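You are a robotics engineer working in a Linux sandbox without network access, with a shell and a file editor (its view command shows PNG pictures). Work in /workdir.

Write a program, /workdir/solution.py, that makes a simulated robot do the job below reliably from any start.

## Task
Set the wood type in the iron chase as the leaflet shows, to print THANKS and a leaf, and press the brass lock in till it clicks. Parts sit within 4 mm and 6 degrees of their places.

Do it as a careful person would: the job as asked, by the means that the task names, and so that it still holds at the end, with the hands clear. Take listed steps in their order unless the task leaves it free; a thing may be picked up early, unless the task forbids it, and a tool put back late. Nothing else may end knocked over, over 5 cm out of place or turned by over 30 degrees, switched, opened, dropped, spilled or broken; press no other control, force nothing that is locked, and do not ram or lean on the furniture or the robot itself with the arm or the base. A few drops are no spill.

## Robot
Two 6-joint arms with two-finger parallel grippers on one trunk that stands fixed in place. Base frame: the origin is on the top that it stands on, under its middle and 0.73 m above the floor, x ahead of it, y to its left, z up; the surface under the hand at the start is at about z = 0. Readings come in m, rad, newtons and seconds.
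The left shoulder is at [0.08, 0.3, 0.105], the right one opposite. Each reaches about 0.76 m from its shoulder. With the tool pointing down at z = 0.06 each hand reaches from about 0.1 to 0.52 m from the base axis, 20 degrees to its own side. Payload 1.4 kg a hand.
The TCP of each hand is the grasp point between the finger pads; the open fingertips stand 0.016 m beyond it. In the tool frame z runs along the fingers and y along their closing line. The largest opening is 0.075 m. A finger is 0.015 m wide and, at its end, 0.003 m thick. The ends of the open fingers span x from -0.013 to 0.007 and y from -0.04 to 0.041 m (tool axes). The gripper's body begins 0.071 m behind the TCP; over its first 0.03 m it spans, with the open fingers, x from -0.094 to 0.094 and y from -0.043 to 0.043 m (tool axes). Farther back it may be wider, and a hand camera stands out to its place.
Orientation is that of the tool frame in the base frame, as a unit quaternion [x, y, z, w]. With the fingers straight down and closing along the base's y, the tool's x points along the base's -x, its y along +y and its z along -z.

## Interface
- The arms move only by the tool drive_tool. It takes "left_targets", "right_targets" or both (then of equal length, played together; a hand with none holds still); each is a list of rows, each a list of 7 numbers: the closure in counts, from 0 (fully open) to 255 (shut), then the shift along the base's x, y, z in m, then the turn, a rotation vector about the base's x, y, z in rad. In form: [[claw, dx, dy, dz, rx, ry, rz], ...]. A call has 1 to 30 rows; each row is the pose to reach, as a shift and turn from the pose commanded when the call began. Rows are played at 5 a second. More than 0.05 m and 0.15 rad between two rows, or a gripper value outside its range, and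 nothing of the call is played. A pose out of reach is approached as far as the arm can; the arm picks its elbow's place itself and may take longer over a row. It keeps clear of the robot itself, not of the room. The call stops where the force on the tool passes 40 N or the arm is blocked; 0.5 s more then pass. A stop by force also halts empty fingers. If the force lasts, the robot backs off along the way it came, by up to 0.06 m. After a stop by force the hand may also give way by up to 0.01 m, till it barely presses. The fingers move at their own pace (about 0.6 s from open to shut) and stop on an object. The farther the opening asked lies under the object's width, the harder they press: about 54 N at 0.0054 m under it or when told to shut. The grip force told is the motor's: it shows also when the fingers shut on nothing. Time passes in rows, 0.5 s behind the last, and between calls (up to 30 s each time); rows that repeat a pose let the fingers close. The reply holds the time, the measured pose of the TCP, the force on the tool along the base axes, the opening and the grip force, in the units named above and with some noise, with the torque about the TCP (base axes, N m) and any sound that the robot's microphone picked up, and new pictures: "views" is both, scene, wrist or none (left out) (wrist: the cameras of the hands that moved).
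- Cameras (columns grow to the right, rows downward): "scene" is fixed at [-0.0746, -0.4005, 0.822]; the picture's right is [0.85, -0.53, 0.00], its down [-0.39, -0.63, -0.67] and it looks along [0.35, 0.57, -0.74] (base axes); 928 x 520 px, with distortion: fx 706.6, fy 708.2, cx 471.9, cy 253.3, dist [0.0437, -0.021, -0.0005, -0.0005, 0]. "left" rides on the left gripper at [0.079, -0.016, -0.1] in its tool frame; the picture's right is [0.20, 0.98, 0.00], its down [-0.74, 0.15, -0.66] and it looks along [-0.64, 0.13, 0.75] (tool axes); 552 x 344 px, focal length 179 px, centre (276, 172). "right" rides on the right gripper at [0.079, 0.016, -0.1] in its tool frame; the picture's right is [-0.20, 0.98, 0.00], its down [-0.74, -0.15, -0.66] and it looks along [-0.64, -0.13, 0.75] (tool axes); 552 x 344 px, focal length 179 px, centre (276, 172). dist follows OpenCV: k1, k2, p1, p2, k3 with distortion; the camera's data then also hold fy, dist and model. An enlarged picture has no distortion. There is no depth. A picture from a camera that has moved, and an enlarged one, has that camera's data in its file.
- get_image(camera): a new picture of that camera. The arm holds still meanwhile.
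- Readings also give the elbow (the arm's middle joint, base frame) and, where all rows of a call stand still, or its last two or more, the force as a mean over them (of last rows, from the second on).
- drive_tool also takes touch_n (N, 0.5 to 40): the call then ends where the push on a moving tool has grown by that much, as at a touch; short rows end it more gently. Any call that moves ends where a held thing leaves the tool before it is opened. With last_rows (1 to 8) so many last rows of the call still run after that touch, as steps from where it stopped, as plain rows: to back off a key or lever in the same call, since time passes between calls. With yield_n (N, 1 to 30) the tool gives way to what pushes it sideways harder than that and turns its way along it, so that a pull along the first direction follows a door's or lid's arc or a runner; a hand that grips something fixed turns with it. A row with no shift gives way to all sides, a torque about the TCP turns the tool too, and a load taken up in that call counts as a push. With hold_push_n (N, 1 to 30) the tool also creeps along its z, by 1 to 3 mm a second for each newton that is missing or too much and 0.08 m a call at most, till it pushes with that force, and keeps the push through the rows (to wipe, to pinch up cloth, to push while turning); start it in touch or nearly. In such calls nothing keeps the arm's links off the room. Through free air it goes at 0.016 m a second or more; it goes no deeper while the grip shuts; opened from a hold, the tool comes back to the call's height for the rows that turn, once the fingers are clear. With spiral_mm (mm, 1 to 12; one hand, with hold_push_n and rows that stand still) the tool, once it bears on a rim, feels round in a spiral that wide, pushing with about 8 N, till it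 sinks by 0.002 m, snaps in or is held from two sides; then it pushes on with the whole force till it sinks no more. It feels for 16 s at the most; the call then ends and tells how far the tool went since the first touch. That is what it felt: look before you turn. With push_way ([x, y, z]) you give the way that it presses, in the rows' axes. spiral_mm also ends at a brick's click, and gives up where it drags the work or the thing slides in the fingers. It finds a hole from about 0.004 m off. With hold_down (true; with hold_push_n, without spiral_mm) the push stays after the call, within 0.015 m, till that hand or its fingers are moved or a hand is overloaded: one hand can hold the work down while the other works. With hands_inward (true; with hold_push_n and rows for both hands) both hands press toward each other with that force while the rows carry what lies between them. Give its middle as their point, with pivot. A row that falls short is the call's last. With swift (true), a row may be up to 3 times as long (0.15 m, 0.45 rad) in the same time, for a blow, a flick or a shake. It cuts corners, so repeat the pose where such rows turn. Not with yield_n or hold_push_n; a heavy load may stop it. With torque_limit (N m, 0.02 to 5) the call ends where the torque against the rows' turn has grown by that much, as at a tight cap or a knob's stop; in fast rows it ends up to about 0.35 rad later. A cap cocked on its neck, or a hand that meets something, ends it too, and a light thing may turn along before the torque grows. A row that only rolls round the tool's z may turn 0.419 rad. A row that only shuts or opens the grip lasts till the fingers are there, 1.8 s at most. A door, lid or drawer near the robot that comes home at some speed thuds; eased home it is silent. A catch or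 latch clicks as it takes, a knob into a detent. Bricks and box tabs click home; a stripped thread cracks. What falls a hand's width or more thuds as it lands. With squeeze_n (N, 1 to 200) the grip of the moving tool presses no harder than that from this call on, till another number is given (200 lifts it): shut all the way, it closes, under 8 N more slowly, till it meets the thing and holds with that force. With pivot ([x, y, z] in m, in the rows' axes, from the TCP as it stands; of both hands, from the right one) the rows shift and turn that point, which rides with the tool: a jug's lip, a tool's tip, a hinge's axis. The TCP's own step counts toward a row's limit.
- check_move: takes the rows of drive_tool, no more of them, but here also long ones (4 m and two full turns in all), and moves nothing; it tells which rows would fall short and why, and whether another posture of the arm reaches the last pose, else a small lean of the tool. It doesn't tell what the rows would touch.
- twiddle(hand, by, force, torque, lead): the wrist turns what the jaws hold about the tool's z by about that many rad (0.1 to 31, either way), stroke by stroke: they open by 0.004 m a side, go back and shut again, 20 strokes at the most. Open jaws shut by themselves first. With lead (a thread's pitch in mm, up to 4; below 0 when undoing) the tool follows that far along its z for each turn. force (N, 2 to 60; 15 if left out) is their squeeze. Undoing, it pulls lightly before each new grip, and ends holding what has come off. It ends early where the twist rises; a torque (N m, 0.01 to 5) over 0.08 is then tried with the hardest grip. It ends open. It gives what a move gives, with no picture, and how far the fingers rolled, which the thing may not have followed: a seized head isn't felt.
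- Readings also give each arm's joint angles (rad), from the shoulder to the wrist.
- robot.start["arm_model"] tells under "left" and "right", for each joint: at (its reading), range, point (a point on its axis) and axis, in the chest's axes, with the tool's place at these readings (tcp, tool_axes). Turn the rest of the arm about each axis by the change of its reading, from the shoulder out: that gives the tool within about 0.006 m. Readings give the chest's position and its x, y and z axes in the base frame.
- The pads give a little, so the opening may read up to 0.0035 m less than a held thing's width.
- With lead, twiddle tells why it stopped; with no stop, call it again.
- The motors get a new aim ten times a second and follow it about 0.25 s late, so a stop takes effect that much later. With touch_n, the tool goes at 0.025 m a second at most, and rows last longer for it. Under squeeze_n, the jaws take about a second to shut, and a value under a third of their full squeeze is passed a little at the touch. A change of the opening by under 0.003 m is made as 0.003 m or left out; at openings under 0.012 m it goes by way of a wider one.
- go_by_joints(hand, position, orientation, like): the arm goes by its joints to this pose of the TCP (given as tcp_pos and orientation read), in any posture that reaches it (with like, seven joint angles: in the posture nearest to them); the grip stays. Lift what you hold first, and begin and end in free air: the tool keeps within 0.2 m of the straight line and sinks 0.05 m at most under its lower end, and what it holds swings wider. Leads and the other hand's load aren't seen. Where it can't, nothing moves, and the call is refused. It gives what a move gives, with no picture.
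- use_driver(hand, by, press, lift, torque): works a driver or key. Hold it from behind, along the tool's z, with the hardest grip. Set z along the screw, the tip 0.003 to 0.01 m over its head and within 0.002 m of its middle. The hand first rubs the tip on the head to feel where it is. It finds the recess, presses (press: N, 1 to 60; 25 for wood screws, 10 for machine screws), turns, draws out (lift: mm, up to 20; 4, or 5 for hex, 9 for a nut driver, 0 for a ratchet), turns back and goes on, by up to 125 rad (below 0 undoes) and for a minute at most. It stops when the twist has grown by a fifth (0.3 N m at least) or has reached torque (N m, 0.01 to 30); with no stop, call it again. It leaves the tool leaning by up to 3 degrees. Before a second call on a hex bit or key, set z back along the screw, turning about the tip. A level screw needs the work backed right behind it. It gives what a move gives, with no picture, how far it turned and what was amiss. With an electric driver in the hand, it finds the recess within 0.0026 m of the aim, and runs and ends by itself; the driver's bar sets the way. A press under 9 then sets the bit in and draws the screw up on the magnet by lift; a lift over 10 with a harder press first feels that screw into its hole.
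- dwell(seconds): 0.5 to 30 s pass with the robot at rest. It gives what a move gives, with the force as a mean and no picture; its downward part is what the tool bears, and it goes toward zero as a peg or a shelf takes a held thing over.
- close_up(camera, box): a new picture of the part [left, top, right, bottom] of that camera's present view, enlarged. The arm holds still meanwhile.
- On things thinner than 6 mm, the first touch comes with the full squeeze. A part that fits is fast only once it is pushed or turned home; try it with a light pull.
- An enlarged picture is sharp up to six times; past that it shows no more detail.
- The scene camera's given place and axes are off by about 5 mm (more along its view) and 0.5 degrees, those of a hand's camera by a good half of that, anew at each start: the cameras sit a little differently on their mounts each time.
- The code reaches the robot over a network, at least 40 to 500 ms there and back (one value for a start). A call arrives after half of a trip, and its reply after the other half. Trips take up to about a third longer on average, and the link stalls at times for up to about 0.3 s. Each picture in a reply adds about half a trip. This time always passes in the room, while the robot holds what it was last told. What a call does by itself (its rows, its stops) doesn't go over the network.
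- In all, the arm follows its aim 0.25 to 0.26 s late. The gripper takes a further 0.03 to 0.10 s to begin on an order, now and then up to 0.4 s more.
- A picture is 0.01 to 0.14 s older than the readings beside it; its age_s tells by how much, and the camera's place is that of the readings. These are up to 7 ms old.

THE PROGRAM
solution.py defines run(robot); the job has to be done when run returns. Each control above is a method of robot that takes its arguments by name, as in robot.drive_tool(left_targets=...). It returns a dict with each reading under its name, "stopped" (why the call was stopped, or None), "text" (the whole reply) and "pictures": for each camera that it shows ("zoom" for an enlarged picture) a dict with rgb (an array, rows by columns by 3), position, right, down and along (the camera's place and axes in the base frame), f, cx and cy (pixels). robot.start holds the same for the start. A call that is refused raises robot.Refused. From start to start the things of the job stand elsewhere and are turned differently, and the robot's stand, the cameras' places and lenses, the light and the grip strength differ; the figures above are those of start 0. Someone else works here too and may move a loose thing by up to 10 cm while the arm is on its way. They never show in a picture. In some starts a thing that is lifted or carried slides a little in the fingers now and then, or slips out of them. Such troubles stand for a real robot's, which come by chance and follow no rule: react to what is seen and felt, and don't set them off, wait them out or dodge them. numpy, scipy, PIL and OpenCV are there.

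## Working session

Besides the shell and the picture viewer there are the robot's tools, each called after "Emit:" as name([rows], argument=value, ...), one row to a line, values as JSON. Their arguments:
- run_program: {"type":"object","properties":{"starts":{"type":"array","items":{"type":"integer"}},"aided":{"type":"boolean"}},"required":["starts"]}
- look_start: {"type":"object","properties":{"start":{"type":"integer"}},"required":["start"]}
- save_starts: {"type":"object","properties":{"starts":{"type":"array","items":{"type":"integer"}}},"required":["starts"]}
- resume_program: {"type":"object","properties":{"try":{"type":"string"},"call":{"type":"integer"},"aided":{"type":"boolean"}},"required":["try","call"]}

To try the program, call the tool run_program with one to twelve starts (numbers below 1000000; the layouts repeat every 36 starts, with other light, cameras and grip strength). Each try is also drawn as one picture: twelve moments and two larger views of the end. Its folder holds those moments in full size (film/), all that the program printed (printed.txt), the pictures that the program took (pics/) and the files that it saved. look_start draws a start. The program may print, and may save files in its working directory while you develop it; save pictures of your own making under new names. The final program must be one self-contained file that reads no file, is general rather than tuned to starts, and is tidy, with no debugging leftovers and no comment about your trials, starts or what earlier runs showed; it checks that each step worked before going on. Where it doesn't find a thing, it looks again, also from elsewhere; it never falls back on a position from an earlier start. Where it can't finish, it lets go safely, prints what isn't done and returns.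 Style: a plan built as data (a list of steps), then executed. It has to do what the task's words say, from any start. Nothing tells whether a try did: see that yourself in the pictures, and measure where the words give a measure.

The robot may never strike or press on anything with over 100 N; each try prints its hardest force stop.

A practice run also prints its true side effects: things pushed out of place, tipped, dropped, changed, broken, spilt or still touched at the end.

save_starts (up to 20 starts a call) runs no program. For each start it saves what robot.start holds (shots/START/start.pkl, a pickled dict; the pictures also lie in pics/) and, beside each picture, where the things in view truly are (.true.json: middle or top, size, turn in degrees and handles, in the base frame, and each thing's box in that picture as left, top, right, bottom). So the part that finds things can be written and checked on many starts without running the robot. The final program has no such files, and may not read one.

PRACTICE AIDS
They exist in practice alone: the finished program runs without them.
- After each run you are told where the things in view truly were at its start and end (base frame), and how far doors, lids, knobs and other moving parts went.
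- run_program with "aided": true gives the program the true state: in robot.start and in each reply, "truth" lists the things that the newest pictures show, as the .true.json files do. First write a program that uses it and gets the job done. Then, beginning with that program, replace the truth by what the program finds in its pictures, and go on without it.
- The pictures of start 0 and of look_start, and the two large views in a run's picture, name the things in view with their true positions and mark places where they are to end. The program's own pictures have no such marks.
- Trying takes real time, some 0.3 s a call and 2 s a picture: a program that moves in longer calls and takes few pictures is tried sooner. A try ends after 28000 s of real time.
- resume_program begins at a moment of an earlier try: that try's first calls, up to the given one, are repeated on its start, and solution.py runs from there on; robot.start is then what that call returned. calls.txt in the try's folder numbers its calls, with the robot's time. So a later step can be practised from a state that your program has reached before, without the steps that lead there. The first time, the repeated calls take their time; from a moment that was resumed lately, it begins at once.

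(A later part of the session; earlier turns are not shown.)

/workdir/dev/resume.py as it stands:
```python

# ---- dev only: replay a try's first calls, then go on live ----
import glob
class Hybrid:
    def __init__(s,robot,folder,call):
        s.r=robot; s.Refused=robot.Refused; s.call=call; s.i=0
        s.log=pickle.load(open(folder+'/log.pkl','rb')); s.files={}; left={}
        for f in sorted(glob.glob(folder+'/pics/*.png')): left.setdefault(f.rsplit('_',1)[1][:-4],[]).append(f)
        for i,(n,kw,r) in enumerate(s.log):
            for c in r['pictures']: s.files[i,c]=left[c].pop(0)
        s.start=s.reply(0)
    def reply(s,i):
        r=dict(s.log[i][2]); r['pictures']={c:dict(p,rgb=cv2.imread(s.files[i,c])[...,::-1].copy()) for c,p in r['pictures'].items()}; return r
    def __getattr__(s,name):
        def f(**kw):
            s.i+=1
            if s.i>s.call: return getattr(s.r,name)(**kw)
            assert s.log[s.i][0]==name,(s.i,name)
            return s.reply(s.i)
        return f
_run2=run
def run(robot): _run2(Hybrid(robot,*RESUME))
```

```bash
cd /workdir && head -28 src/p4.py; cat src/p5.py
```

```text
# ---------------------------------------------------------------------------------------------
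# The room, and planning in it
# ---------------------------------------------------------------------------------------------

LOOK_HIGH = 0.11            # the TCP of a hand that looks about
EASY, ALLOWED = 1.0, 2.3    # the strain of a pose with some margin left, and with none
PITCHES = np.array([0, 15, -15, 30, -30, 45, -45]) * DEG
GRIP_GAP = 8 * MM           # between each open finger and the part
# Ways to grip: that gap, the fingertips below the part's top and off its middle, and the cost.
GRIPS = [(GRIP_GAP, 12.3 * MM, 0, 0), (4 * MM, 12.3 * MM, 0, 1.5), (GRIP_GAP, 9.5 * MM, 0, 1.5),
         (4 * MM, 9.5 * MM, 0, 3), (4 * MM, 12.3 * MM, 5 * MM, 3), (4 * MM, 12.3 * MM, -5 * MM, 3)]


def box_gap(balls, shape, pose):
    local = carry(inverse(pose), balls[:, :3])
    outside = np.maximum(np.maximum(shape.low - local, local - shape.high), 0)
    return (np.linalg.norm(outside, axis=1) - balls[:, 3]).min()


def ball_gap(balls, others):
    distances = np.linalg.norm(balls[:, None, :3] - others[:, :3], axis=-1)
    return (distances - balls[:, 3:] - others[:, 3]).min()


def leaflet_gap(balls, foot):
    x, y, z = carry(inverse(foot), balls[:, :3]).T


# ---------------------------------------------------------------------------------------------
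# Finding things
# ---------------------------------------------------------------------------------------------

SEEN, SURE = 0.55, 0.8      # scores from which a sighting counts, and needs no second look


def cube(point, half):
    return point + grid([-half, half], [-half, half], [-15 * MM, 15 * MM])


def locate(view, shape, guess, covariance, others=()):
    """Fits a shape near a guess: straight away if it is close, else after a search."""
    fits = [fit([view], shape, guess, 4 * covariance, others)]
    if fits[0].support < 0.85:
        start = search(view, shape, guess, covariance, others)
        fits.append(fit([view], shape, start, 4 * covariance, others))
    return max(fits, key=lambda found: found.support)


class Scout:
    """Moves the hands about, and keeps the room's record up to date with the three cameras."""

    def __init__(self, robot):
        self.scene, self.hands = Scene(robot), [Hand(robot, "left"), Hand(robot, "right")]
        self.room = Room(self.hands)
        self.busy = None            # the hand that is away from its resting place
        self.evidence = {}          # how well the leaflet and the walls have shown so far

    # -- moving about --

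    def travel(self, hand, goal):
        """Takes a hand over everything to a pose, or to travelling height above it."""
        if self.busy not in (None, hand):
            self.rest(self.busy)
        self.busy, goal = hand, hand.lifted(goal)
        hand.rise()
        hand.follow(self.room.route(hand, hand.lifted(hand.pose), goal))
        if np.linalg.norm(twist_between(hand.pose, goal)[3:]) > 6 * MM:
            hand.settle(goal, tolerance=6 * MM, tries=2)
        hand.command = hand.reading

    def rest(self, hand):
        self.travel(hand, hand.from_polar(0, 0.2, LOOK_HIGH))
        self.busy = None

    def look_about(self, centre, radius):
        """Takes the hands to one lookout after another, each time to see most of what has not
        been seen around a centre.  Yields each hand when it is there, then the scene camera."""
        room = self.room
        cells = np.array([cell for cell in grid(TABLE_X[::12], TABLE_Y[::12], [15 * MM])
                          if room.on_table(cell)])
        wanted = np.exp(-np.linalg.norm(cells[:, :2] - centre[:2], axis=1) / radius)
        ways, shown = room.lookouts(cells)
        for _ in range(16):
            gains = shown @ wanted * [1 if hand is self.busy else 0.7 for hand, _ in ways]
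            best = next((i for i in np.argsort(-gains) if room.strain(*ways[i], WIDEST) < EASY), None)
            if best is None:
                return
            (hand, pose), seen = ways[best], shown[best].copy()
            shown[best] = False
            try:
                if room.leaflet is not None:
                    self.register(hand)
                self.travel(hand, pose)
                hand.grip(WIDEST)
                hand.calibrate()
            except Trouble:
                continue
            yield hand
            yield self.scene
            wanted[seen] *= 0.05

    # -- the things that stay put --

    def survey(self, _):
        """Finds the chase, the leaflet, the walls and the parts."""
        room = self.room
        for hand in self.hands:
            hand.line(hand.from_polar(0, 0.2, LOOK_HIGH), step=30 * MM)
            hand.calibrate()
        for eye in itertools.chain([self.scene], self.look_about(np.array([0.3, 0]), 0.4)):
            self.study(eye, eye.look())
            if room.chase is not None and self.evidence.get("leaflet", 0) > 0.2:
                break
        if room.chase is None:
            raise Trouble("the chase was not seen from anywhere")
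        self.register(min(self.hands, key=lambda hand: np.linalg.norm(hand.arm.base - room.chase[:3, 3])))
        self.search(room.unset(), room.chase[:3, 3])

    def study(self, eye, view):
        """Looks for the chase, the leaflet and the walls in a wide view."""
        room = self.room
        if room.chase is None or not eye.registered:
            found = find_chase(view, (0.6 if eye is self.scene else 3) * DEG)
            if found and room.chase is None:
                room.chase = levelled(eye.learn(view, found, levelled(found.pose), STANDING))
                eye.learn(view, fit([view], CHASE, room.chase, spread(1 * DEG, 3 * MM)), room.chase)
                eye.registered = True
            elif found and apart(found.pose, room.chase) < 0.08:
                flipped = found.pose[:3, 0] @ room.chase[:3, 0] < 0
                eye.learn(view, found, room.chase @ turn(z=np.pi * flipped))
                eye.registered = True
        if not eye.registered:
            return
        if self.evidence.get("leaflet", 0) < 0.3:
            foot, score = find_leaflet(view)
            if score > self.evidence.get("leaflet", 0.14):
                room.leaflet, self.evidence["leaflet"] = foot, score
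        for side in (-1, 1):
            distance, depth = find_wall(view, room.chase, side)
            wall = room.chase @ turn(z=np.pi * (side < 0)) @ shift(x=distance + 10 * MM)
            key = round(wall[1, 0])
            if wall[:3, 3] @ wall[:3, 0] > 0.43 and depth > self.evidence.get(key, 0.06):
                room.walls[key], self.evidence[key] = wall, depth

    def register(self, hand):
        """Has a hand look at the chase from close by, to learn how its own readings err."""
        if hand.oriented:
            return
        hand.oriented, room = True, self.room
        poses = [tool_pose(room.chase[:3, 3] + turn(z=yaw)[:3, :3] @ (-back, 0, LOOK_HIGH), yaw)
                 for back in (0.05, 0.09, 0.14, 0.2, 0.27, 0.35, 0.45)
                 for yaw in (yaw_of(room.chase) + np.pi / 2, hand.arm.bearing(room.chase[:3, 3]))]
        for pose in [pose for pose in poses if room.strain(hand, pose, WIDEST) < 0.5][:3]:
            self.travel(hand, pose)
            hand.calibrate()
            hand.registered = False
            self.study(hand, hand.look())
            if hand.registered:
                view = hand.look(carry(room.chase, CHASE.corners * 1.15))
                if self.sight_chase(hand, view) and not room.seated:
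                    self.find_pin(view)
                return

    def sight_chase(self, hand, view):
        """Learns where a hand is from the chase; returns whether that showed as expected."""
        chase = self.room.chase
        covariance = hand.uncertainty(chase[:3, 3]) + spread(0.1 * DEG, 0.3 * MM)
        found = locate(view, CHASE, chase, covariance, self.room.bodies()[1:] + hand.bodies())
        good = found.support > 0.6 and found.count > 40
        if good:
            hand.learn(view, found, chase)
        return good

    def follow_chase(self, hand):
        """Sights the chase in a wide view, and notes its new place if it has been moved."""
        room, view = self.room, hand.look()
        if self.sight_chase(hand, view):
            return
        view.hide_bodies(hand.bodies(), 2 * MM)
        found = find_chase(view, 1 * DEG)
        if found is None:
            raise Trouble(f"the chase does not show at {where(room.chase)}")
        flipped = found.pose[:3, 0] @ room.chase[:3, 0] < 0
        move = levelled(found.pose) @ turn(z=np.pi * flipped) @ inverse(room.chase)
        room.chase = move @ room.chase
        room.seated = {name: move @ pose for name, pose in room.seated.items()}
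        hand.learn(view, found, room.chase)

    def find_pin(self, view):
        """Turns the chase's frame round if the brass pin shows at its other end."""
        patch = plane(*[np.arange(-3, 3.1, 0.5) * MM] * 2, 0).reshape(-1, 3) + PIN
        here, there = (view.at(view.wood * view.clear, view.project(carry(pose, patch))).mean()
                       for pose in (self.room.chase, self.room.chase @ turn(z=np.pi)))
        if there > here + 0.2:
            self.room.chase = self.room.chase @ turn(z=np.pi)

    # -- the parts --

    def confirm(self, eye, view, part, guess, tilt, depth):
        """A sighting of a part whose colour, outline and edges agree with a guess, or None.
        The guess may be off by about `tilt`, and by `depth` along the line of sight."""
        if not part.tints[0] < view.tint(carry(guess, part.corners)) < part.tints[1]:
            return None
        swing, ray = eye.uncertainty(guess[:3, 3]), (guess[:3, 3] - view.eye) / view.eye[2]
        covariance = spread((tilt, tilt, max(tilt, 4 * DEG)), (2 * MM, 2 * MM, 0.5 * MM))
        covariance[:2, :2] += swing[:2, :2]
        covariance[3:, 3:] += (swing[5, 5] + depth ** 2) * np.outer(ray, ray)
        found = locate(view, part, guess, covariance, self.room.around(guess))
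        likeness = match(view, carry(found.pose, part.middle), part, [found.pose], 1)[0].score
        score = (likeness + found.support) / 2
        if found.support > 0.8 and found.count > 40 and score > SEEN:
            return Sighting(part, found.pose, score, found)
        return None

    def identify(self, eye, view, spot, reach, fallen=None):
        """Which part lies near a spot, and how; None if none does.  All stand upright on the
        table, but the part `fallen` may lie any way up."""
        guesses = recognise(view, spot, self.room.unset(), reach)
        sightings = best_first(self.confirm(eye, view, guess.part, guess.pose, 0.3 * DEG, 0)
                               for guess in guesses[:3]
                               if guess.score > max(0.3, guesses[0].score - 0.15))
        over_chase = self.room.over_chase(spot)
        plain = sightings and sightings[0].score > 0.85 and not over_chase
        if fallen and not plain and view.tint(cube(spot, (8 + reach) * MM)):
            ray = spot - view.eye
            spot = spot + ray * ((28 if over_chase else 13) * MM - spot[2]) / ray[2]
            sightings += [self.confirm(eye, view, fallen, guess.pose, 6 * DEG, 8 * MM)
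                          for guess in recognise_fallen(view, spot, fallen, reach) if guess.score > 0.3]
        return next(iter(best_first(sightings)), None)

    def record(self, view, seen):
        """Notes a sighting from afar, unless there is a better one of that spot."""
        part, room = seen.part, self.room
        if part.lies_flat(seen.pose):
            ray = seen.pose[:3, 3] - view.eye
            seen.pose = part.laid_flat(shift(*-ray * part.lowest(seen.pose) / ray[2]) @ seen.pose)
        if all(old.score < seen.score + 0.1 for old in room.loose if apart(old.pose, seen.pose) < 17 * MM):
            room.note(seen)

    def scan(self, eye, fallen):
        """Looks closely at everything of a part's colour that an eye sees and that isn't known."""
        room, view, zoom = self.room, eye.look(), None
        self.study(eye, view)
        if not eye.registered:
            return
        if room.leaflet is not None:
            half, slant = LEAFLET_HALF_WIDTH, LEAFLET_SLANT
            view.hide(carry(leaflet_face(room.leaflet),
                            [(-half, 0, 0), (half, 0, 0), (half, slant, 0), (-half, slant, 0)]))
        view.hide_bodies([(PARTS[name], pose) for name, pose in room.seated.items()]
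                         + [(seen.part, seen.pose) for seen in room.loose if self.sure(seen)], 4 * MM)
        for spot in [spot for spot in wood_spots(view) if room.on_table(spot)][:14]:
            if not 0.7 < view.tint(cube(spot, 12 * MM)) < 2.7:
                continue
            if zoom is None or not zoom.inside(zoom.project(cube(spot, 25 * MM))).all():
                zoom = eye.look(cube(spot, 40 * MM))
            seen = self.identify(eye, zoom, spot, 12, None if self.sure(room.find(fallen)) else fallen)
            if seen:
                self.record(zoom, seen)

    def sure(self, seen):
        return seen is not None and seen.score > SURE and seen is self.room.find(seen.part)

    def search(self, parts, centre, fallen=None):
        """Looks from one place after another till these parts have been seen; returns whether
        they were."""
        first = [eye for eye in (self.busy, self.scene) if eye]
        eyes = itertools.chain(first, self.look_about(centre, 0.1 if fallen else 0.2))
        while not all(self.room.find(part) for part in parts):
            eye = next(eyes, None)
            if eye is None:
                return False
            self.scan(eye, fallen)
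        return True

    def sight(self, hand, part, pose, reach):
        """Looks again at a loose part from close by; returns its pose, or raises if it is gone."""
        room, spot, seen = self.room, carry(pose, part.middle), None
        view = hand.look(cube(spot, (20 + reach) * MM))
        if tilt_of(pose) > 1 * DEG or not part.lies_flat(pose):
            guess = match(view, spot, part, [pose], reach)[0].pose
            seen = self.confirm(hand, view, part, guess, 3 * DEG, 3 * MM)
        if not seen or seen.score < SURE:
            seen = next(iter(best_first([seen, self.identify(hand, view, spot, reach, part)])), None)
        room.forget(pose)
        if seen:
            seen.pose = seen.part.nearest(self.anchor(hand, view, seen.part, seen.fit), pose)
            room.note(seen)
        if not seen or seen.part is not part:
            raise Trouble(f"the {part.name} is no longer at {where(pose)}")
        if angle_between(seen.pose, pose) > 25 * DEG:
            raise Trouble(f"the {part.name} lies otherwise than it seemed")
        return seen.pose

    @staticmethod
    def anchor(hand, view, part, found):
        """The pose of a fitted part.  If it lies on the table, the hand learns from that."""
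        if not part.lies_flat(found.pose):
            return found.pose
        return part.laid_flat(hand.learn(view, found, part.laid_flat(found.pose), STANDING))

    def make_out(self, seen):
        """Looks at a fallen part from all sides, to tell which way its face is turned."""
        part, stand = seen.part, seen.pose @ seen.part.foot(seen.pose)
        poses = [stand @ turn(z=quarter * np.pi / 2) @ inverse(foot)
                 for foot in part.feet for quarter in range(4)]
        scores = np.zeros(len(poses))
        for quarter in range(4):
            way = self.room.side_view(part, seen.pose, yaw_of(stand) + quarter * np.pi / 2)
            if way:
                hand, spot = way[0], carry(seen.pose, part.middle)
                self.register(hand)
                self.travel(*way)
                hand.grip(WIDEST)
                view = hand.look(cube(spot, 35 * MM))
                scores += [like.score for like in match(view, spot, part, poses, 10)]
        if scores.any():
            self.room.forget(seen.pose)
            self.room.note(Sighting(part, poses[scores.argmax()], 1.0))
```

```bash
cd /workdir && cat src/p6.py; cat dev/wrap.py; cat mk.sh; cat dev/brief.sh
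```

```text
# ---------------------------------------------------------------------------------------------
# The job
# ---------------------------------------------------------------------------------------------

IN_FINGERS = spread((0.7 * DEG, 2.5 * DEG, 0.7 * DEG), (2 * MM, 0.5 * MM, 2 * MM))
SLID = spread((1 * DEG, 7 * DEG, 1 * DEG), (3 * MM, 0.5 * MM, 3 * MM))
IN_POCKET = spread((0.5 * DEG, 0.5 * DEG, 1.5 * DEG), (1.2 * MM, 0.7 * MM, 0.5 * MM))
LET_GO = spread(2 * DEG, (2 * MM, 0.7 * MM, 2 * MM))


class Job(Scout):
    """The steps of the plan, and the handling that they are made of."""

    def __init__(self, robot):
        super().__init__(robot)
        self.last_seen = {}         # where each part was when it was last handled or aimed at
        self.fallen = set()         # the parts that may have turned over since then

    # -- taking and leaving --

    def take(self, grasp, pose):
        """Comes down on a part by sight, grips it and lifts it."""
        hand, part, room = grasp.hand, grasp.part, self.room
        expected = room.taking(grasp, pose)
        self.register(hand)
        self.travel(hand, pose @ grasp.tool)
        hand.calibrate()
        hand.grip(grasp.opening)
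        if room.over_chase(pose[:3, 3]):
            self.follow_chase(hand)
        pose = self.sight(hand, part, pose, 22)
        room.failures[grasp.key] += 0.7
        if room.taking(grasp, pose) > expected + 2.7:
            raise Trouble(f"there is less room around the {part.name} than it seemed")
        if apart(hand.pose, hand.lifted(pose @ grasp.tool)) > 10 * MM:
            self.travel(hand, pose @ grasp.tool)
            pose = self.sight(hand, part, pose, 8)
        pose = self.come_down(grasp, pose)
        held = inverse(hand.pose) @ pose
        hand.grip(0)
        if abs(hand.opening + 1.5 * MM - grasp.span) > 3.5 * MM:
            raise Trouble(f"the fingers closed to {hand.opening:.3f} m on the {part.name}")
        squared = twist_between(held, inverse(grasp.tool)) * [1, 0, 1, 0, 1, 0]
        hand.load, hand.grasp, hand.held = part, grasp, moved(held, squared)
        room.forget(pose)
        room.failures[grasp.key] -= 0.7
        hand.rise()
        self.watch(hand, chase=False)

    def come_down(self, grasp, pose):
        """Brings the open fingers from above to either side of a part; returns the part's pose."""
        hand, part = grasp.hand, grasp.part
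        for _ in range(3):
            above = shift(*(pose @ part.foot(pose))[:3, 2] * 20 * MM)
            hand.settle(above @ pose @ grasp.tool, tries=2)
            pose = self.sight(hand, part, pose, 8)
            miss = twist_between(hand.pose, above @ pose @ grasp.tool)
            if np.linalg.norm(miss[3:5]) < 0.4 * grasp.gap and np.linalg.norm(miss[:3]) < 3 * DEG:
                break
        if np.linalg.norm(miss[3:5]) > grasp.gap:
            raise Trouble(f"the hand would not come over the {part.name}")
        for _ in range(3):
            hand.settle(pose @ grasp.tool, tries=2)
            view = hand.look(cube(carry(pose, part.middle), 24 * MM))
            found = locate(view, part, pose, spread(1 * DEG, 1.5 * MM), self.room.around(pose))
            if found.support < 0.5:
                raise Trouble(f"the {part.name} is not between the fingers")
            pose = self.anchor(hand, view, part, found)
            if np.linalg.norm(twist_between(hand.pose, pose @ grasp.tool)[3:]) < 2.2 * MM:
                break
        if np.linalg.norm(twist_between(hand.pose, pose @ grasp.tool)[3:]) > 4 * MM:
            raise Trouble(f"the fingers did not get down beside the {part.name}")
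        return pose

    def watch(self, hand, chase=True):
        """Measures how the load sits in the fingers, and where it is against the chase."""
        part, room = hand.load, self.room
        if not hand.holds():
            raise Trouble(f"the {part.name} has slipped out of the fingers")
        pose = hand.pose @ hand.held
        points = carry(pose, part.corners * [1.3, 1.3, 1.15])
        if chase:
            along = carry(inverse(room.chase), pose[:3, 3])[0] + np.array([-48, 34]) * MM
            section = grid(along, [-38 * MM, 38 * MM], [FLOOR, RIM])
            points = np.vstack([points, carry(room.chase, section)])
        view = hand.look(points)
        if chase:
            self.sight_row(hand, view)
        tool = hand.pose
        pose = tool @ hand.held
        others, play = room.around(pose), IN_FINGERS / (100 if chase else 1)
        found = fit([view], part, pose, in_base_axes(play, tool), others)
        if found.support < 0.75:
            slid = locate(view, part, pose, in_base_axes(SLID, tool), others)
            found = slid if slid.support > found.support + 0.12 else found
        if found.support < 0.4:
            raise Trouble(f"the {part.name} does not show in the fingers as it should")
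        hand.held = inverse(tool) @ found.pose
        return found.pose

    @staticmethod
    def release(hand, gap=GRIP_GAP):
        """Opens the fingers and draws them up and away from the part."""
        hand.relax()
        hand.load = None
        hand.grip(hand.opening + 2 * gap)
        hand.rise()

    def is_free(self, hand, place):
        """Whether the table is bare around a place beneath the load."""
        steps = np.arange(-28, 29, 2) * MM
        points = plane(place[0, 3] + steps, place[1, 3] + steps, 8 * MM)
        view = hand.look(points.reshape(-1, 3))
        view.hide_bodies(hand.bodies(), 6 * MM)
        return (view.flatten(view.colour * view.clear, points) > 0.3).mean() < 0.04

    def leave(self, hand, place):
        """Stands the load on the table, at a place or at the next best that is free."""
        part, room = hand.load, self.room
        for _ in range(4):
            self.travel(hand, place @ inverse(hand.held))
            if self.is_free(hand, place):
                break
            room.clutter.append(np.r_[place[:3, 3], 20 * MM])
            place = room.stopover([(0, hand.grasp)], place)[1]
        hand.line(raised(place, 8 * MM) @ inverse(hand.held))
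        hand.line(raised(hand.pose, -part.lowest(hand.pose @ hand.held) - 10 * MM), step=3 * MM)
        pose = part.laid_flat(hand.pose @ hand.held)
        self.release(hand)
        room.note(Sighting(part, pose, 1.0))

    # -- setting --

    def sight_row(self, hand, view):
        """Learns where a hand is from the chase and from the last type set in it."""
        room = self.room
        self.sight_chase(hand, view)
        for age, (name, place) in enumerate(list(room.seated.items())[:-3:-1]):
            covariance = hand.uncertainty(place[:3, 3]) + in_base_axes(IN_POCKET, place)
            found = locate(view, PARTS[name], place, covariance, room.around(place) + hand.bodies())
            if found.support > 0.7 and found.count > 40:
                slack = spread((0.5 * DEG, 0.5 * DEG, 3 * DEG), ((0.2 + age) * MM, 2 * MM, 0.3 * MM))
                hand.learn(view, found, place, in_base_axes(slack, place))
                return

    def miss(self, pose, goal):
        """The twist from a pose to a goal, in the chase's axes."""
        return (twist_between(pose, goal).reshape(2, 3) @ self.room.chase[:3, :3]).ravel()

    def nudge(self, hand, twist, step=3 * MM):
        """Moves the load by a twist in the chase's axes."""
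        twist = (np.reshape(twist, (2, 3)) @ self.room.chase[:3, :3].T).ravel()
        hand.line(moved(hand.pose @ hand.held, twist) @ inverse(hand.held), step)

    def line_up(self, hand, goal, along):
        """Brings the load by sight, in ever smaller steps down, to just above a place in the
        pocket, and within `along` of it along the row.  Returns its pose."""
        pose = self.watch(hand)
        for number, height in enumerate(np.array([18, 11, 7, 5, 4, 4, 4, 4]) * MM):
            miss = self.miss(pose, raised(goal, RIM - FLOOR + height))
            small = np.array([1.2 * DEG, 1.2 * DEG, 0.7 * DEG, along / 2, 0.2 * MM, 0])
            if number:
                miss = np.where(np.abs(miss) < small, 0, miss) * [1, 1, 1, 0.85, 0.85, 1]
                miss[5] = min(miss[5], 0) if miss[5] < 2.5 * MM else miss[5]
            self.nudge(hand, miss, step=6 * MM)
            pose = self.watch(hand)
            miss = np.abs(self.miss(pose, goal))
            if (miss[4] + miss[2] * hand.load.width / 2 < 0.6 * MM and miss[3] < along
                    and miss[:2].max() < 2 * DEG and pose[2, 3] < RIM + 7.5 * MM):
                break
        return pose

    def sink(self, hand, goal, along):
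        """Lowers the load into the pocket; returns its pose, or None if it stays on the rim."""
        pose = self.line_up(hand, goal, along)
        miss = self.miss(pose, raised(goal, RIM - FLOOR - 5 * MM))
        self.nudge(hand, miss * [0, 0, 0, 0, 0.7, 1], step=2 * MM)
        for _ in range(4):
            pose = self.watch(hand)
            if pose[2, 3] < RIM - 2.5 * MM:
                return pose
            miss = self.miss(pose, goal)
            miss *= [0, 0, 1, abs(miss[3]) > along / 2, 1.3, 0]
            self.nudge(hand, miss + [0, 0, 0, 0, 0, -2 * MM], step=1 * MM)
        hand.relax()
        self.nudge(hand, (0, 0, 0, 0, 0, 12 * MM))
        return None

    def insert(self, hand):
        """Sets the load in the pocket a little off the row, slides it up to the row, and lets go.
        The lock goes straight down on its pin."""
        part, room = hand.load, self.room
        self.travel(hand, room.setting(hand.grasp)[1] @ inverse(hand.held))
        self.follow_chase(hand)
        slot, locking = part.nearest(room.slot(part), hand.pose @ hand.held), part.name == "lock"
        spare = PIN[0] - 3 * MM - carry(inverse(room.chase), slot[:3, 3])[0] - part.width / 2
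        gap = -0.2 * MM if locking else min(9 * MM, spare / 2)
        for _ in range(4):
            pose = self.sink(hand, shift(*room.chase[:3, 0] * gap) @ slot,
                             0.5 * MM if locking else gap / 2.5)
            if pose is not None:
                break
        else:
            raise Trouble(f"the {part.name} stays on the chase's rim")
        if not locking:
            self.nudge(hand, (0, 0, 0, 0, 0, min(0, FLOOR + 4 * MM - pose[2, 3])))
            self.nudge(hand, (0, 0, 0, self.miss(pose, slot)[3] - 10 * MM, 0, 0), step=2 * MM)
            self.watch(hand)
            hand.relax()
        self.nudge(hand, (0, 0, 0, 0, 0, FLOOR - 5 * MM - (hand.pose @ hand.held)[2, 3]))
        self.watch(hand)
        self.release(hand, 6 * MM)
        room.seated[part.name] = slot
        if self.faults(hand, list(room.seated)[-2:])[-1:] == [part.name]:
            room.note(Sighting(part, room.seated.pop(part.name), 1.0))
            raise Trouble(f"the {part.name} does not sit as it should")

    def faults(self, hand, names):
        """Measures parts in the chase from where a hand is; returns those that sit amiss."""
        room, faulty = self.room, []
        self.follow_chase(hand)
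        view = hand.look(np.vstack([cube(room.seated[name][:3, 3] + [0, 0, 10 * MM], 40 * MM)
                                    for name in names]))
        self.sight_chase(hand, view)
        for name in names:
            part, pose = PARTS[name], room.seated[name]
            found = locate(view, part, pose, in_base_axes(LET_GO, pose), room.around(pose))
            miss = np.abs(self.miss(found.pose, part.nearest(room.slot(part), pose)))
            if found.support > 0.7:
                room.seated[name] = levelled(found.pose, FLOOR)
            slack = (2 if name == LAST_TYPE else 4) * MM
            if found.support < 0.7 or miss[:3].max() > 6 * DEG or miss[3] > slack or miss[5] > 5 * MM:
                faulty.append(name)
        return faulty

    def recover(self):
        """After some trouble: frees the busy hand of its load and lifts it clear."""
        hand = self.busy
        if hand is None:
            return
        hand.relax()
        if hand.holds():
            pose = hand.pose @ hand.held
            self.leave(hand, self.room.stopover([(0, hand.grasp)], pose)[1])
            return
        lost, hand.load = hand.load, None
        if hand.claw == 255:
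            hand.grip(min(WIDEST, max(hand.opening, DEPTH) + 2 * GRIP_GAP))
        if lost:
            self.last_seen[lost] = hand.pose @ hand.held
            self.fallen.add(lost)
        hand.rise()

    def fetch(self, part):
        """Finds a part that is not in its place yet; returns its pose."""
        room = self.room
        centre = carry(self.last_seen.get(part, room.chase), part.middle) * [1, 1, 0] + [0, 0, 20 * MM]
        if not room.find(part) and part in self.fallen and self.busy:
            view = self.busy.look(cube(centre, 45 * MM))
            seen = self.identify(self.busy, view, centre, 22, part)
            if seen:
                self.record(view, seen)
        if not self.search([part], centre, part):
            for seen in room.loose:
                seen.score = min(seen.score, SEEN)
            if not self.search([part], room.chase[:3, 3], part):
                return None
        pose = room.find(part).pose
        if part in self.fallen and part.lies_flat(pose) and (tilt_of(pose) > 1 or not part.glyph):
            self.make_out(room.find(part))
        self.fallen.discard(part)
        self.last_seen[part] = room.find(part).pose
        return room.find(part).pose

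    def handle(self, part, aside=False):
        """Brings a part from wherever it lies into the chase, or else (`aside`) onto the table."""
        for _ in range(16):
            try:
                self.recover()
                pose = self.fetch(part)
                if pose is None:
                    break
                grasp, stopover = self.room.plan(part, pose, aside)
                self.take(grasp, pose)
                if stopover is None:
                    return self.insert(grasp.hand)
                self.leave(grasp.hand, stopover)
                if aside:
                    return None
            except Trouble as trouble:
                print(f"{part.name}: {trouble}; trying again")
        raise Trouble(f"the {part.name} could not be {'taken' if self.room.find(part) else 'found'}")

    # -- the steps of the plan --

    def set(self, name):
        self.handle(PARTS[name])

    def review(self):
        """Looks along the whole row from its side; returns the parts that sit amiss."""
        room, faulty = self.room, []
        names = list(room.seated)
        for group in (names[:4], names[4:]):
            middle = np.mean([room.seated[name][:3, 3] for name in group], axis=0) * [1, 1, 0]
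            ways = [(hand, tool_pose(middle + turn(z=yaw)[:3, :3] @ (25 * MM, 0, 0.085), yaw))
                    for hand in self.hands
                    for yaw in yaw_of(room.chase) + np.arange(0, 360, 45) * DEG]
            hand, tool = min(ways, key=lambda way: room.effort(*way, WIDEST) + (way[0] is not self.busy)
                             + abs(way[1][:3, 0] @ room.chase[:3, 0]))
            self.register(hand)
            self.travel(hand, tool)
            hand.grip(WIDEST)
            doubtful = self.faults(hand, group)
            if doubtful:
                hand.line(raised(hand.pose, 20 * MM))
                faulty += self.faults(hand, doubtful)
        return faulty

    def proofread(self, _):
        """Checks the row before it is locked, and sets it anew from the first fault on."""
        room = self.room
        for _ in range(3):
            faulty, names = self.review(), list(room.seated)
            if not faulty:
                return
            print("Setting anew from the", faulty[0], "on")
            names = names[names.index(faulty[0]):]
            for name in reversed(names):
                room.note(Sighting(PARTS[name], room.seated.pop(name), 1.0))
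                if name != names[0]:
                    self.handle(PARTS[name], aside=True)
            for name in names:
                self.set(name)

    def press(self, name):
        """Presses the lock down with the shut fingertips, harder each time, till it clicks."""
        room = self.room
        top = room.seated[name] @ shift(z=PARTS[name].height)
        tools = [top @ turn(z=yaw) @ DOWN @ shift(-2 * MM, 0, -TIP) for yaw in (0, np.pi)]
        hand, tool = min(itertools.product(self.hands, tools), key=lambda way: room.effort(*way, 0)
                         + 0.1 * np.linalg.norm(twist_between(way[0].pose, way[1])))
        self.register(hand)
        for force in (20, 26, 30):
            self.travel(hand, tool)
            hand.grip(0)
            self.follow_chase(hand)
            for height in (12 * MM, 6 * MM):
                self.sight_row(hand, hand.look(cube(top[:3, 3], 45 * MM)))
                hand.settle(raised(tool, height), tries=2)
            hand.push(force)
            hand.rise()
            if any(each.clicked for each in self.hands):
                return
        raise Trouble("the lock did not click")

    def inspect(self, _):
        faulty = self.review()
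        if faulty:
            raise Trouble(f"these do not seem to sit as they should: {', '.join(faulty)}")

    def finish(self):
        """Lets go of whatever is held and takes the hands clear."""
        for _ in range(3):
            try:
                self.recover()
                if self.busy:
                    self.rest(self.busy)
                return
            except Trouble as trouble:
                print(f"While clearing the hands: {trouble}")


def run(robot):
    job, steps = Job(robot), list(PLAN)
    try:
        while steps:
            action, name = steps[0]
            getattr(job, action)(name)
            steps.pop(0)
        print("The type is set and the lock has clicked home.")
    except Trouble as trouble:
        left = ", ".join(" ".join(filter(None, step)) for step in steps)
        print(f"Stopped: {trouble}. Not done: {left}.")
    finally:
        job.finish()


# ---- dev only ----
import pickle, traceback, time, functools
np.set_printoptions(precision=1, suppress=True, linewidth=200, floatmode='fixed')
U=np.r_[[DEG]*3,[MM]*3]
class Logged:
    def __init__(s, robot):
        s.r=robot; s.start=robot.start; s.Refused=robot.Refused; s.log=[('start',{},s.slim(robot.start))]; s.truth={}; s.note(robot.start)
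    def note(s,r):
        for t in r.get('truth') or []: s.truth[t['name'].replace('letter ','').replace(' block','').replace('brass ','')]=t
    def slim(s,r):
        d={k:v for k,v in r.items() if k!='pictures'}
        d['pictures']={c:{k:v for k,v in p.items() if k!='rgb'} for c,p in (r.get('pictures') or {}).items()}
        return d
    def __getattr__(s,name):
        def f(**kw):
            r=getattr(s.r,name)(**kw); s.log.append((name,kw,s.slim(r))); s.note(r); s.last=r
            if r.get('stopped'): dbg('STOPPED',r['stopped'])
            if 'hold_push_n' in kw: dbg('PUSH',kw['hold_push_n'],r['left_tcp_pos'],r['left_force'],r['right_force'])
            for l in set(r['text'].splitlines()):
                if any(w in l for w in ('sound','click','thud','short','heard')): dbg('TEXT',l)
            return r
        return f
DBG=[]; LR=[None]; JOB=[None]
def dbg(*a):
    DBG.append(f"[{len(LR[0].log)-1}] "+' '.join(str(x) for x in a))
def xy(p): return f"({p[0,3]/MM:.0f},{p[1,3]/MM:.0f},{p[2,3]/MM:.0f} {yaw_of(p)/DEG:.0f}d t{tilt_of(p)/DEG:.0f})"
def true_at(p):
    c=[(np.hypot(*(np.array(t['centre'][:2])-p[:2,3])),n,t) for n,t in LR[0].truth.items()]
    if not c: return ''
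    d,n,t=min(c,key=lambda e:e[0]); return f"TRUE {n} {(np.array(t['centre'])/MM).round().astype(int)} {t['yaw']:.0f}d t{t['tilt']}"
def inch(p):
    q=inverse(JOB[0].room.chase)@p
    return twist_between(np.eye(4),q@turn(z=np.pi*(q[0,0]<0)))/U
def trace(owner,name,fmt,pre=None):
    f=getattr(owner,name)
    @functools.wraps(f)
    def g(*a,**k):
        if pre: dbg(pre(*a,**k))
        r=f(*a,**k)
        if fmt:
            t=fmt(r,*a,**k)
            if t: dbg(t)
        return r
    setattr(owner,name,g)
FITS=[]
_locate=locate
def locate(view,shape,*a,**k):
    r=_locate(view,shape,*a,**k); FITS.append(f"{getattr(shape,'name','ch')}:{r.support:.2f}/{r.count}"); return r
_recognise=recognise
def recognise(*a,**k):
    r=_recognise(*a,**k); FITS.append('{'+' '.join(f'{s.part.name}{s.score:.2f}' for s in r[:2])+'}'); return r
def fits():
    t=' '.join(FITS); FITS.clear(); return t
_print=print
def print(*a): dbg('PRINT',*a); _print(*a)
_fallen=recognise_fallen
def recognise_fallen(*a,**k):
    r=_fallen(*a,**k); FITS.append('<'+' '.join(f'{s.score:.2f}t{tilt_of(s.pose)/DEG:.0f}' for s in r[:3])+'>'); return r
trace(Job,'__init__',lambda r,j,*a:JOB.__setitem__(0,j))
trace(Job,'handle',None,lambda j,p,aside=False:f'===== {p.name} {aside or ""}')
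trace(Job,'study',lambda r,j,e,v:f"study {getattr(e,'side','scene')} {xy(e.pose) if hasattr(e,'side') else ''} reg {e.registered} chase {xy(j.room.chase) if j.room.chase is not None else None} leaflet {xy(j.room.leaflet) if j.room.leaflet is not None else None} walls {[int(1000*w[1,3]) for w in j.room.walls.values()]} {[round(float(x),2) for k,x in j.evidence.items()]}")
trace(Job,'identify',lambda r,j,e,v,s,*a:f"  id {getattr(e,'side','scene')} {fits()} -> "+(f"{r.part.name} {r.score:.2f} {xy(r.pose)} " if r else f'None at {s[:2]/MM} ')+true_at(r.pose if r else shift(*s)))
trace(Job,'sight',lambda r,j,h,p,*a:f"  sight {fits()} {xy(r)} {true_at(r)}" if FITS else None)
trace(Job,'make_out',lambda r,j,s:f"  make_out {xy(s.pose)} -> {xy(j.room.find(s.part).pose)} up {j.room.find(s.part).pose[:3,2]} {true_at(s.pose)}")
trace(Job,'watch',lambda r,j,h,chase=True:f"  watch {fits()} "+(f"inch {inch(r)}" if chase else xy(r))+f" held {twist_between(inverse(h.grasp.tool),h.held)/U} lag {twist_between(h.reading,h.command)[3:]/MM}")
MISS=[]
_miss=Job.miss
Job.miss=lambda j,a,b:(MISS.append(_miss(j,a,b)),MISS[-1].copy())[1]
trace(Job,'faults',lambda r,j,h,n:f"  faults {r} {fits()} "+' '.join(f'{k} {v/U}' for k,v in zip(n,MISS[-len(n):])))
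trace(Job,'is_free',lambda r,j,h,p:f"  is_free {r} {xy(p)}")
trace(Room,'plan',lambda r,room,p,pose,*a:f"plan {p.name} {xy(pose)} {r[0].key} lean{lean_of(pose@r[0].tool)/DEG:.0f} g{r[0].gap/MM:.0f} c{r[0].cost} e{room.taking(r[0],pose):.1f} via {xy(r[1]) if r[1] is not None else None} cpu {time.process_time():.0f}")
trace(Job,'register',lambda r,j,h:None if not FITS else f"register {h.side} {fits()} err {h.error[:6]/DEG} {h.error[6:8]/MM} cal {h.calibrated}")
_run=run
def run(robot):
    LR[0]=lr=Logged(robot); t0=time.process_time()
    try: _run(lr)
    except Exception: dbg(traceback.format_exc()); _print(traceback.format_exc()[-300:])
    finally:
        dbg('cpu',round(time.process_time()-t0),'pics',sum(l[0]=='close_up' for l in lr.log))
        if not globals().get('OFFLINE'): pickle.dump(lr.log,open('log.pkl','wb')); open('dbg.txt','w').write('\n'.join(DBG)+'\n')
#!/bin/bash
# ./mk.sh [extra.py..] | ./mk.sh final | ./mk.sh resume RUNFOLDER CALL [extra.py..]
cd /workdir
if [ "$1" = final ]; then cat src/p*.py > solution.py
elif [ "$1" = resume ]; then f=$2; c=$3; shift 3; (cat src/p*.py "$@" dev/wrap.py dev/resume.py; echo "RESUME=('/workdir/runs/$f',$c)") > solution.py
else cat src/p*.py "$@" dev/wrap.py > solution.py; fi
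python3 -c "exec(open('solution.py').read())"
#!/bin/bash
# brief view of dbg
for f in "$@"; do echo "## $f"; grep -E 'PRINT|STOPPED|TEXT|PUSH|plan|cpu|Error|File' runs/$f/dbg.txt | cut -c1-150; done
```

```bash
cd /workdir && ./mk.sh && ls runs | tail -5
```

```text
014_start11
014_start12
014_start7
014_start8
014_start9
```

Emit:
run_program(starts=[6,10,12], aided=true)

```text
start 6: the program ran to its end; ended at 481 s after 347 calls; force stops 0; side effects: none; picture: runs/015_start6/film.png
truly, at the start (base frame, m): leaf block middle [0.174, 0.015, 0.012], turned 96.0 degrees; letter s block middle [0.293, -0.065, 0.012], turned 161.0 degrees; letter k block middle [0.347, 0.321, 0.012], turned 18.0 degrees; letter n block middle [0.33, -0.013, 0.012], turned -81.0 degrees; letter a block middle [0.147, 0.12, 0.012], turned 30.0 degrees; letter h block middle [0.411, 0.059, 0.012], turned -167.0 degrees; letter t block middle [0.253, 0.239, 0.012], turned -56.0 degrees; brass lock middle [0.435, -0.063, 0.011], turned -131.0 degrees; leaf pane middle [0.365, -0.257, 0.01], turned -165.0 degrees; leaf pane middle [0.48, -0.257, 0.01], turned 35.0 degrees; thanks type leaflet middle [0.546, 0.265, 0.133], turned -89.0 degrees; leaf pane middle [0.345, -0.185, 0.01], turned 91.0 degrees; iron chase middle [0.34, 0.16, 0.012], turned -90.0 degrees; leaf pane middle [0.479, -0.178, 0.01], turned 134.0 degrees; large silicone mat middle [0.36, -0.44, 0.001], turned -90.0 degrees; leaf frame middle [0.36, -0.442, 0.006], turned -90.0 degrees
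truly, at the end (base frame, m): leaf block middle [0.341, 0.24, 0.024], turned -90.0 degrees; letter s block middle [0.341, 0.215, 0.024], turned 90.0 degrees; letter k block middle [0.341, 0.194, 0.024], turned -90.0 degrees; letter n block middle [0.34, 0.171, 0.024], turned -90.0 degrees; letter a block middle [0.34, 0.146, 0.024], turned -90.0 degrees; letter h block middle [0.34, 0.122, 0.024], turned 90.0 degrees; letter t block middle [0.34, 0.1, 0.024], turned -91.0 degrees; brass lock middle [0.34, 0.076, 0.023], turned -90.0 degrees; leaf pane middle [0.25, -0.279, 0.01], turned 74.0 degrees; leaf pane middle [0.237, -0.191, 0.01], turned 89.0 degrees; leaf pane middle [0.365, -0.257, 0.01], turned -165.0 degrees; leaf pane middle [0.345, -0.185, 0.01], turned 91.0 degrees; iron chase middle [0.34, 0.16, 0.012], turned -90.0 degrees; leaf frame middle [0.36, -0.442, 0.006], turned -90.0 degrees; large silicone mat middle [0.36, -0.44, 0.001], turned -90.0 degrees; leaf pane middle [0.48, -0.257, 0.01], turned 35.0 degrees
The type is set and the lock has clicked home.

start 10: the program ran to its end; ended at 564 s after 380 calls; force stops 0; side effects: leaf pane7 is still touched; picture: runs/015_start10/film.png
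truly, at the start (base frame, m): leaf block middle [0.061, 0.65, 0.012], turned 7.0 degrees; letter s block middle [0.367, 0.486, 0.012], turned 115.0 degrees; letter k block middle [0.218, 0.451, 0.012], turned -155.0 degrees; letter n block middle [0.311, 0.35, 0.012], turned 19.0 degrees; letter a block middle [0.326, 0.229, 0.012], turned -111.0 degrees; letter h block middle [0.366, 0.635, 0.012], turned -44.0 degrees; letter t block middle [0.169, 0.622, 0.012], turned 142.0 degrees; leaf pane middle [0.43, -0.264, 0.01], turned -93.0 degrees; leaf pane middle [0.295, -0.276, 0.01], turned 38.0 degrees; leaf pane middle [0.429, 0.172, 0.01], turned 134.0 degrees; leaf pane middle [0.295, 0.165, 0.01], turned 91.0 degrees; thanks type leaflet middle [0.539, 0.491, 0.133], turned -79.0 degrees; leaf pane middle [0.194, -0.258, 0.01], turned -94.0 degrees; leaf pane middle [0.43, 0.093, 0.01], turned 35.0 degrees; leaf pane middle [0.315, 0.093, 0.01], turned -165.0 degrees; leaf frame middle [0.31, -0.092, 0.006], turned -90.0 degrees
truly, at the end (base frame, m): leaf block middle [0.29, 0.59, 0.024], turned -90.0 degrees; letter s block middle [0.29, 0.565, 0.024], turned 90.0 degrees; letter k block middle [0.29, 0.544, 0.024], turned -90.0 degrees; letter n block middle [0.29, 0.521, 0.024], turned 90.0 degrees; letter a block middle [0.29, 0.496, 0.024], turned -90.0 degrees; letter h block middle [0.29, 0.472, 0.024], turned -90.0 degrees; letter t block middle [0.29, 0.45, 0.024], turned -90.0 degrees; leaf pane middle [0.463, 0.103, 0.009], turned 30.0 degrees; leaf pane middle [0.295, 0.165, 0.01], turned 91.0 degrees; leaf pane middle [0.429, 0.172, 0.01], turned 134.0 degrees; iron chase middle [0.29, 0.51, 0.012], turned -90.0 degrees; leaf pane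 middle [0.315, 0.093, 0.01], turned -165.0 degrees; leaf pane middle [0.2, 0.071, 0.01], turned 74.0 degrees; thanks type leaflet middle [0.539, 0.491, 0.133], turned -79.0 degrees; large silicone mat middle [0.31, -0.09, 0.001], turned -90.0 degrees; leaf frame middle [0.31, -0.092, 0.006], turned -90.0 degrees
T: the T does not sit as it should; trying again
lock: something holds the right hand back; trying again
lock: something holds the right hand back; trying again
lock: something holds the right hand back; trying again
lock: something holds the right hand back; trying again
lock: something holds the right hand back; trying again
lock: something holds the right hand back; trying again
lock: something holds the right hand back; trying again
lock: something holds the right hand back; trying again
lock: something holds the right hand back; trying again
lock: something holds the right hand back; trying again
lock: the right arm can't reach (0.604, 0.143, 0.060); trying again
lock: the right arm can't reach (0.604, 0.143, 0.060); trying again
lock: the right arm can't reach (0.605, 0.141, 0.060); trying again
lock: the right arm can't reach (0.606, 0.140, 0.060); trying again
lock: the right arm can't reach (0.607, 0.139, 0.060); trying again
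lock: the right arm can't reach (0.607, 0.139, 0.060); trying again
Stopped: the lock could not be taken. Not done: set lock, press lock, inspect.
While clearing the hands: the right arm can't reach (0.607, 0.139, 0.060)
While clearing the hands: the right arm can't reach (0.607, 0.139, 0.060)
While clearing the hands: the right arm can't reach (0.607, 0.139, 0.060)

start 12: the program ran to its end; ended at 475 s after 371 calls; force stops 0; side effects: none; picture: runs/015_start12/film.png
truly, at the start (base frame, m): leaf block middle [0.258, 0.105, 0.012], turned 106.0 degrees; letter s block middle [0.196, 0.147, 0.012], turned -133.0 degrees; letter k block middle [0.251, 0.418, 0.012], turned -41.0 degrees; letter n block middle [0.23, 0.212, 0.012], turned -37.0 degrees; letter a block middle [0.346, -0.002, 0.012], turned 34.0 degrees; letter h block middle [0.132, 0.438, 0.012], turned 180.0 degrees; letter t block middle [0.345, 0.376, 0.012], turned -67.0 degrees; brass lock middle [0.124, 0.01, 0.011], turned -2.0 degrees; iron chase middle [0.34, 0.21, 0.012], turned -90.0 degrees; leaf pane middle [0.365, -0.207, 0.01], turned -165.0 degrees; thanks type leaflet middle [0.545, 0.246, 0.133], turned -79.0 degrees; leaf frame middle [0.36, -0.392, 0.006], turned -90.0 degrees; large silicone mat middle [0.36, -0.39, 0.001], turned -90.0 degrees; leaf pane middle [0.48, -0.207, 0.01], turned 35.0 degrees; leaf pane middle [0.25, -0.229, 0.01], turned 74.0 degrees; leaf pane middle [0.345, -0.135, 0.01], turned 91.0 degrees
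truly, at the end (base frame, m): leaf block middle [0.34, 0.29, 0.024], turned -90.0 degrees; letter k block middle [0.34, 0.244, 0.024], turned -90.0 degrees; letter n block middle [0.34, 0.221, 0.024], turned -90.0 degrees; letter a block middle [0.341, 0.196, 0.024], turned -90.0 degrees; letter h block middle [0.34, 0.172, 0.024], turned 90.0 degrees; letter t block middle [0.34, 0.15, 0.024], turned -90.0 degrees; brass lock middle [0.34, 0.126, 0.023], turned 91.0 degrees; leaf pane middle [0.25, -0.229, 0.01], turned 74.0 degrees; iron chase middle [0.34, 0.21, 0.012], turned -90.0 degrees; leaf frame middle [0.36, -0.392, 0.006], turned -90.0 degrees; large silicone mat middle [0.36, -0.39, 0.001], turned -90.0 degrees; leaf pane middle [0.365, -0.207, 0.01], turned -165.0 degrees; leaf pane middle [0.237, -0.141, 0.01], turned 89.0 degrees; leaf pane middle [0.345, -0.135, 0.01], turned 91.0 degrees; leaf pane middle [0.48, -0.207, 0.01], turned 35.0 degrees; leaf pane middle [0.244, -0.558, 0.01], turned -94.0 degrees
The type is set and the lock has clicked home.
```

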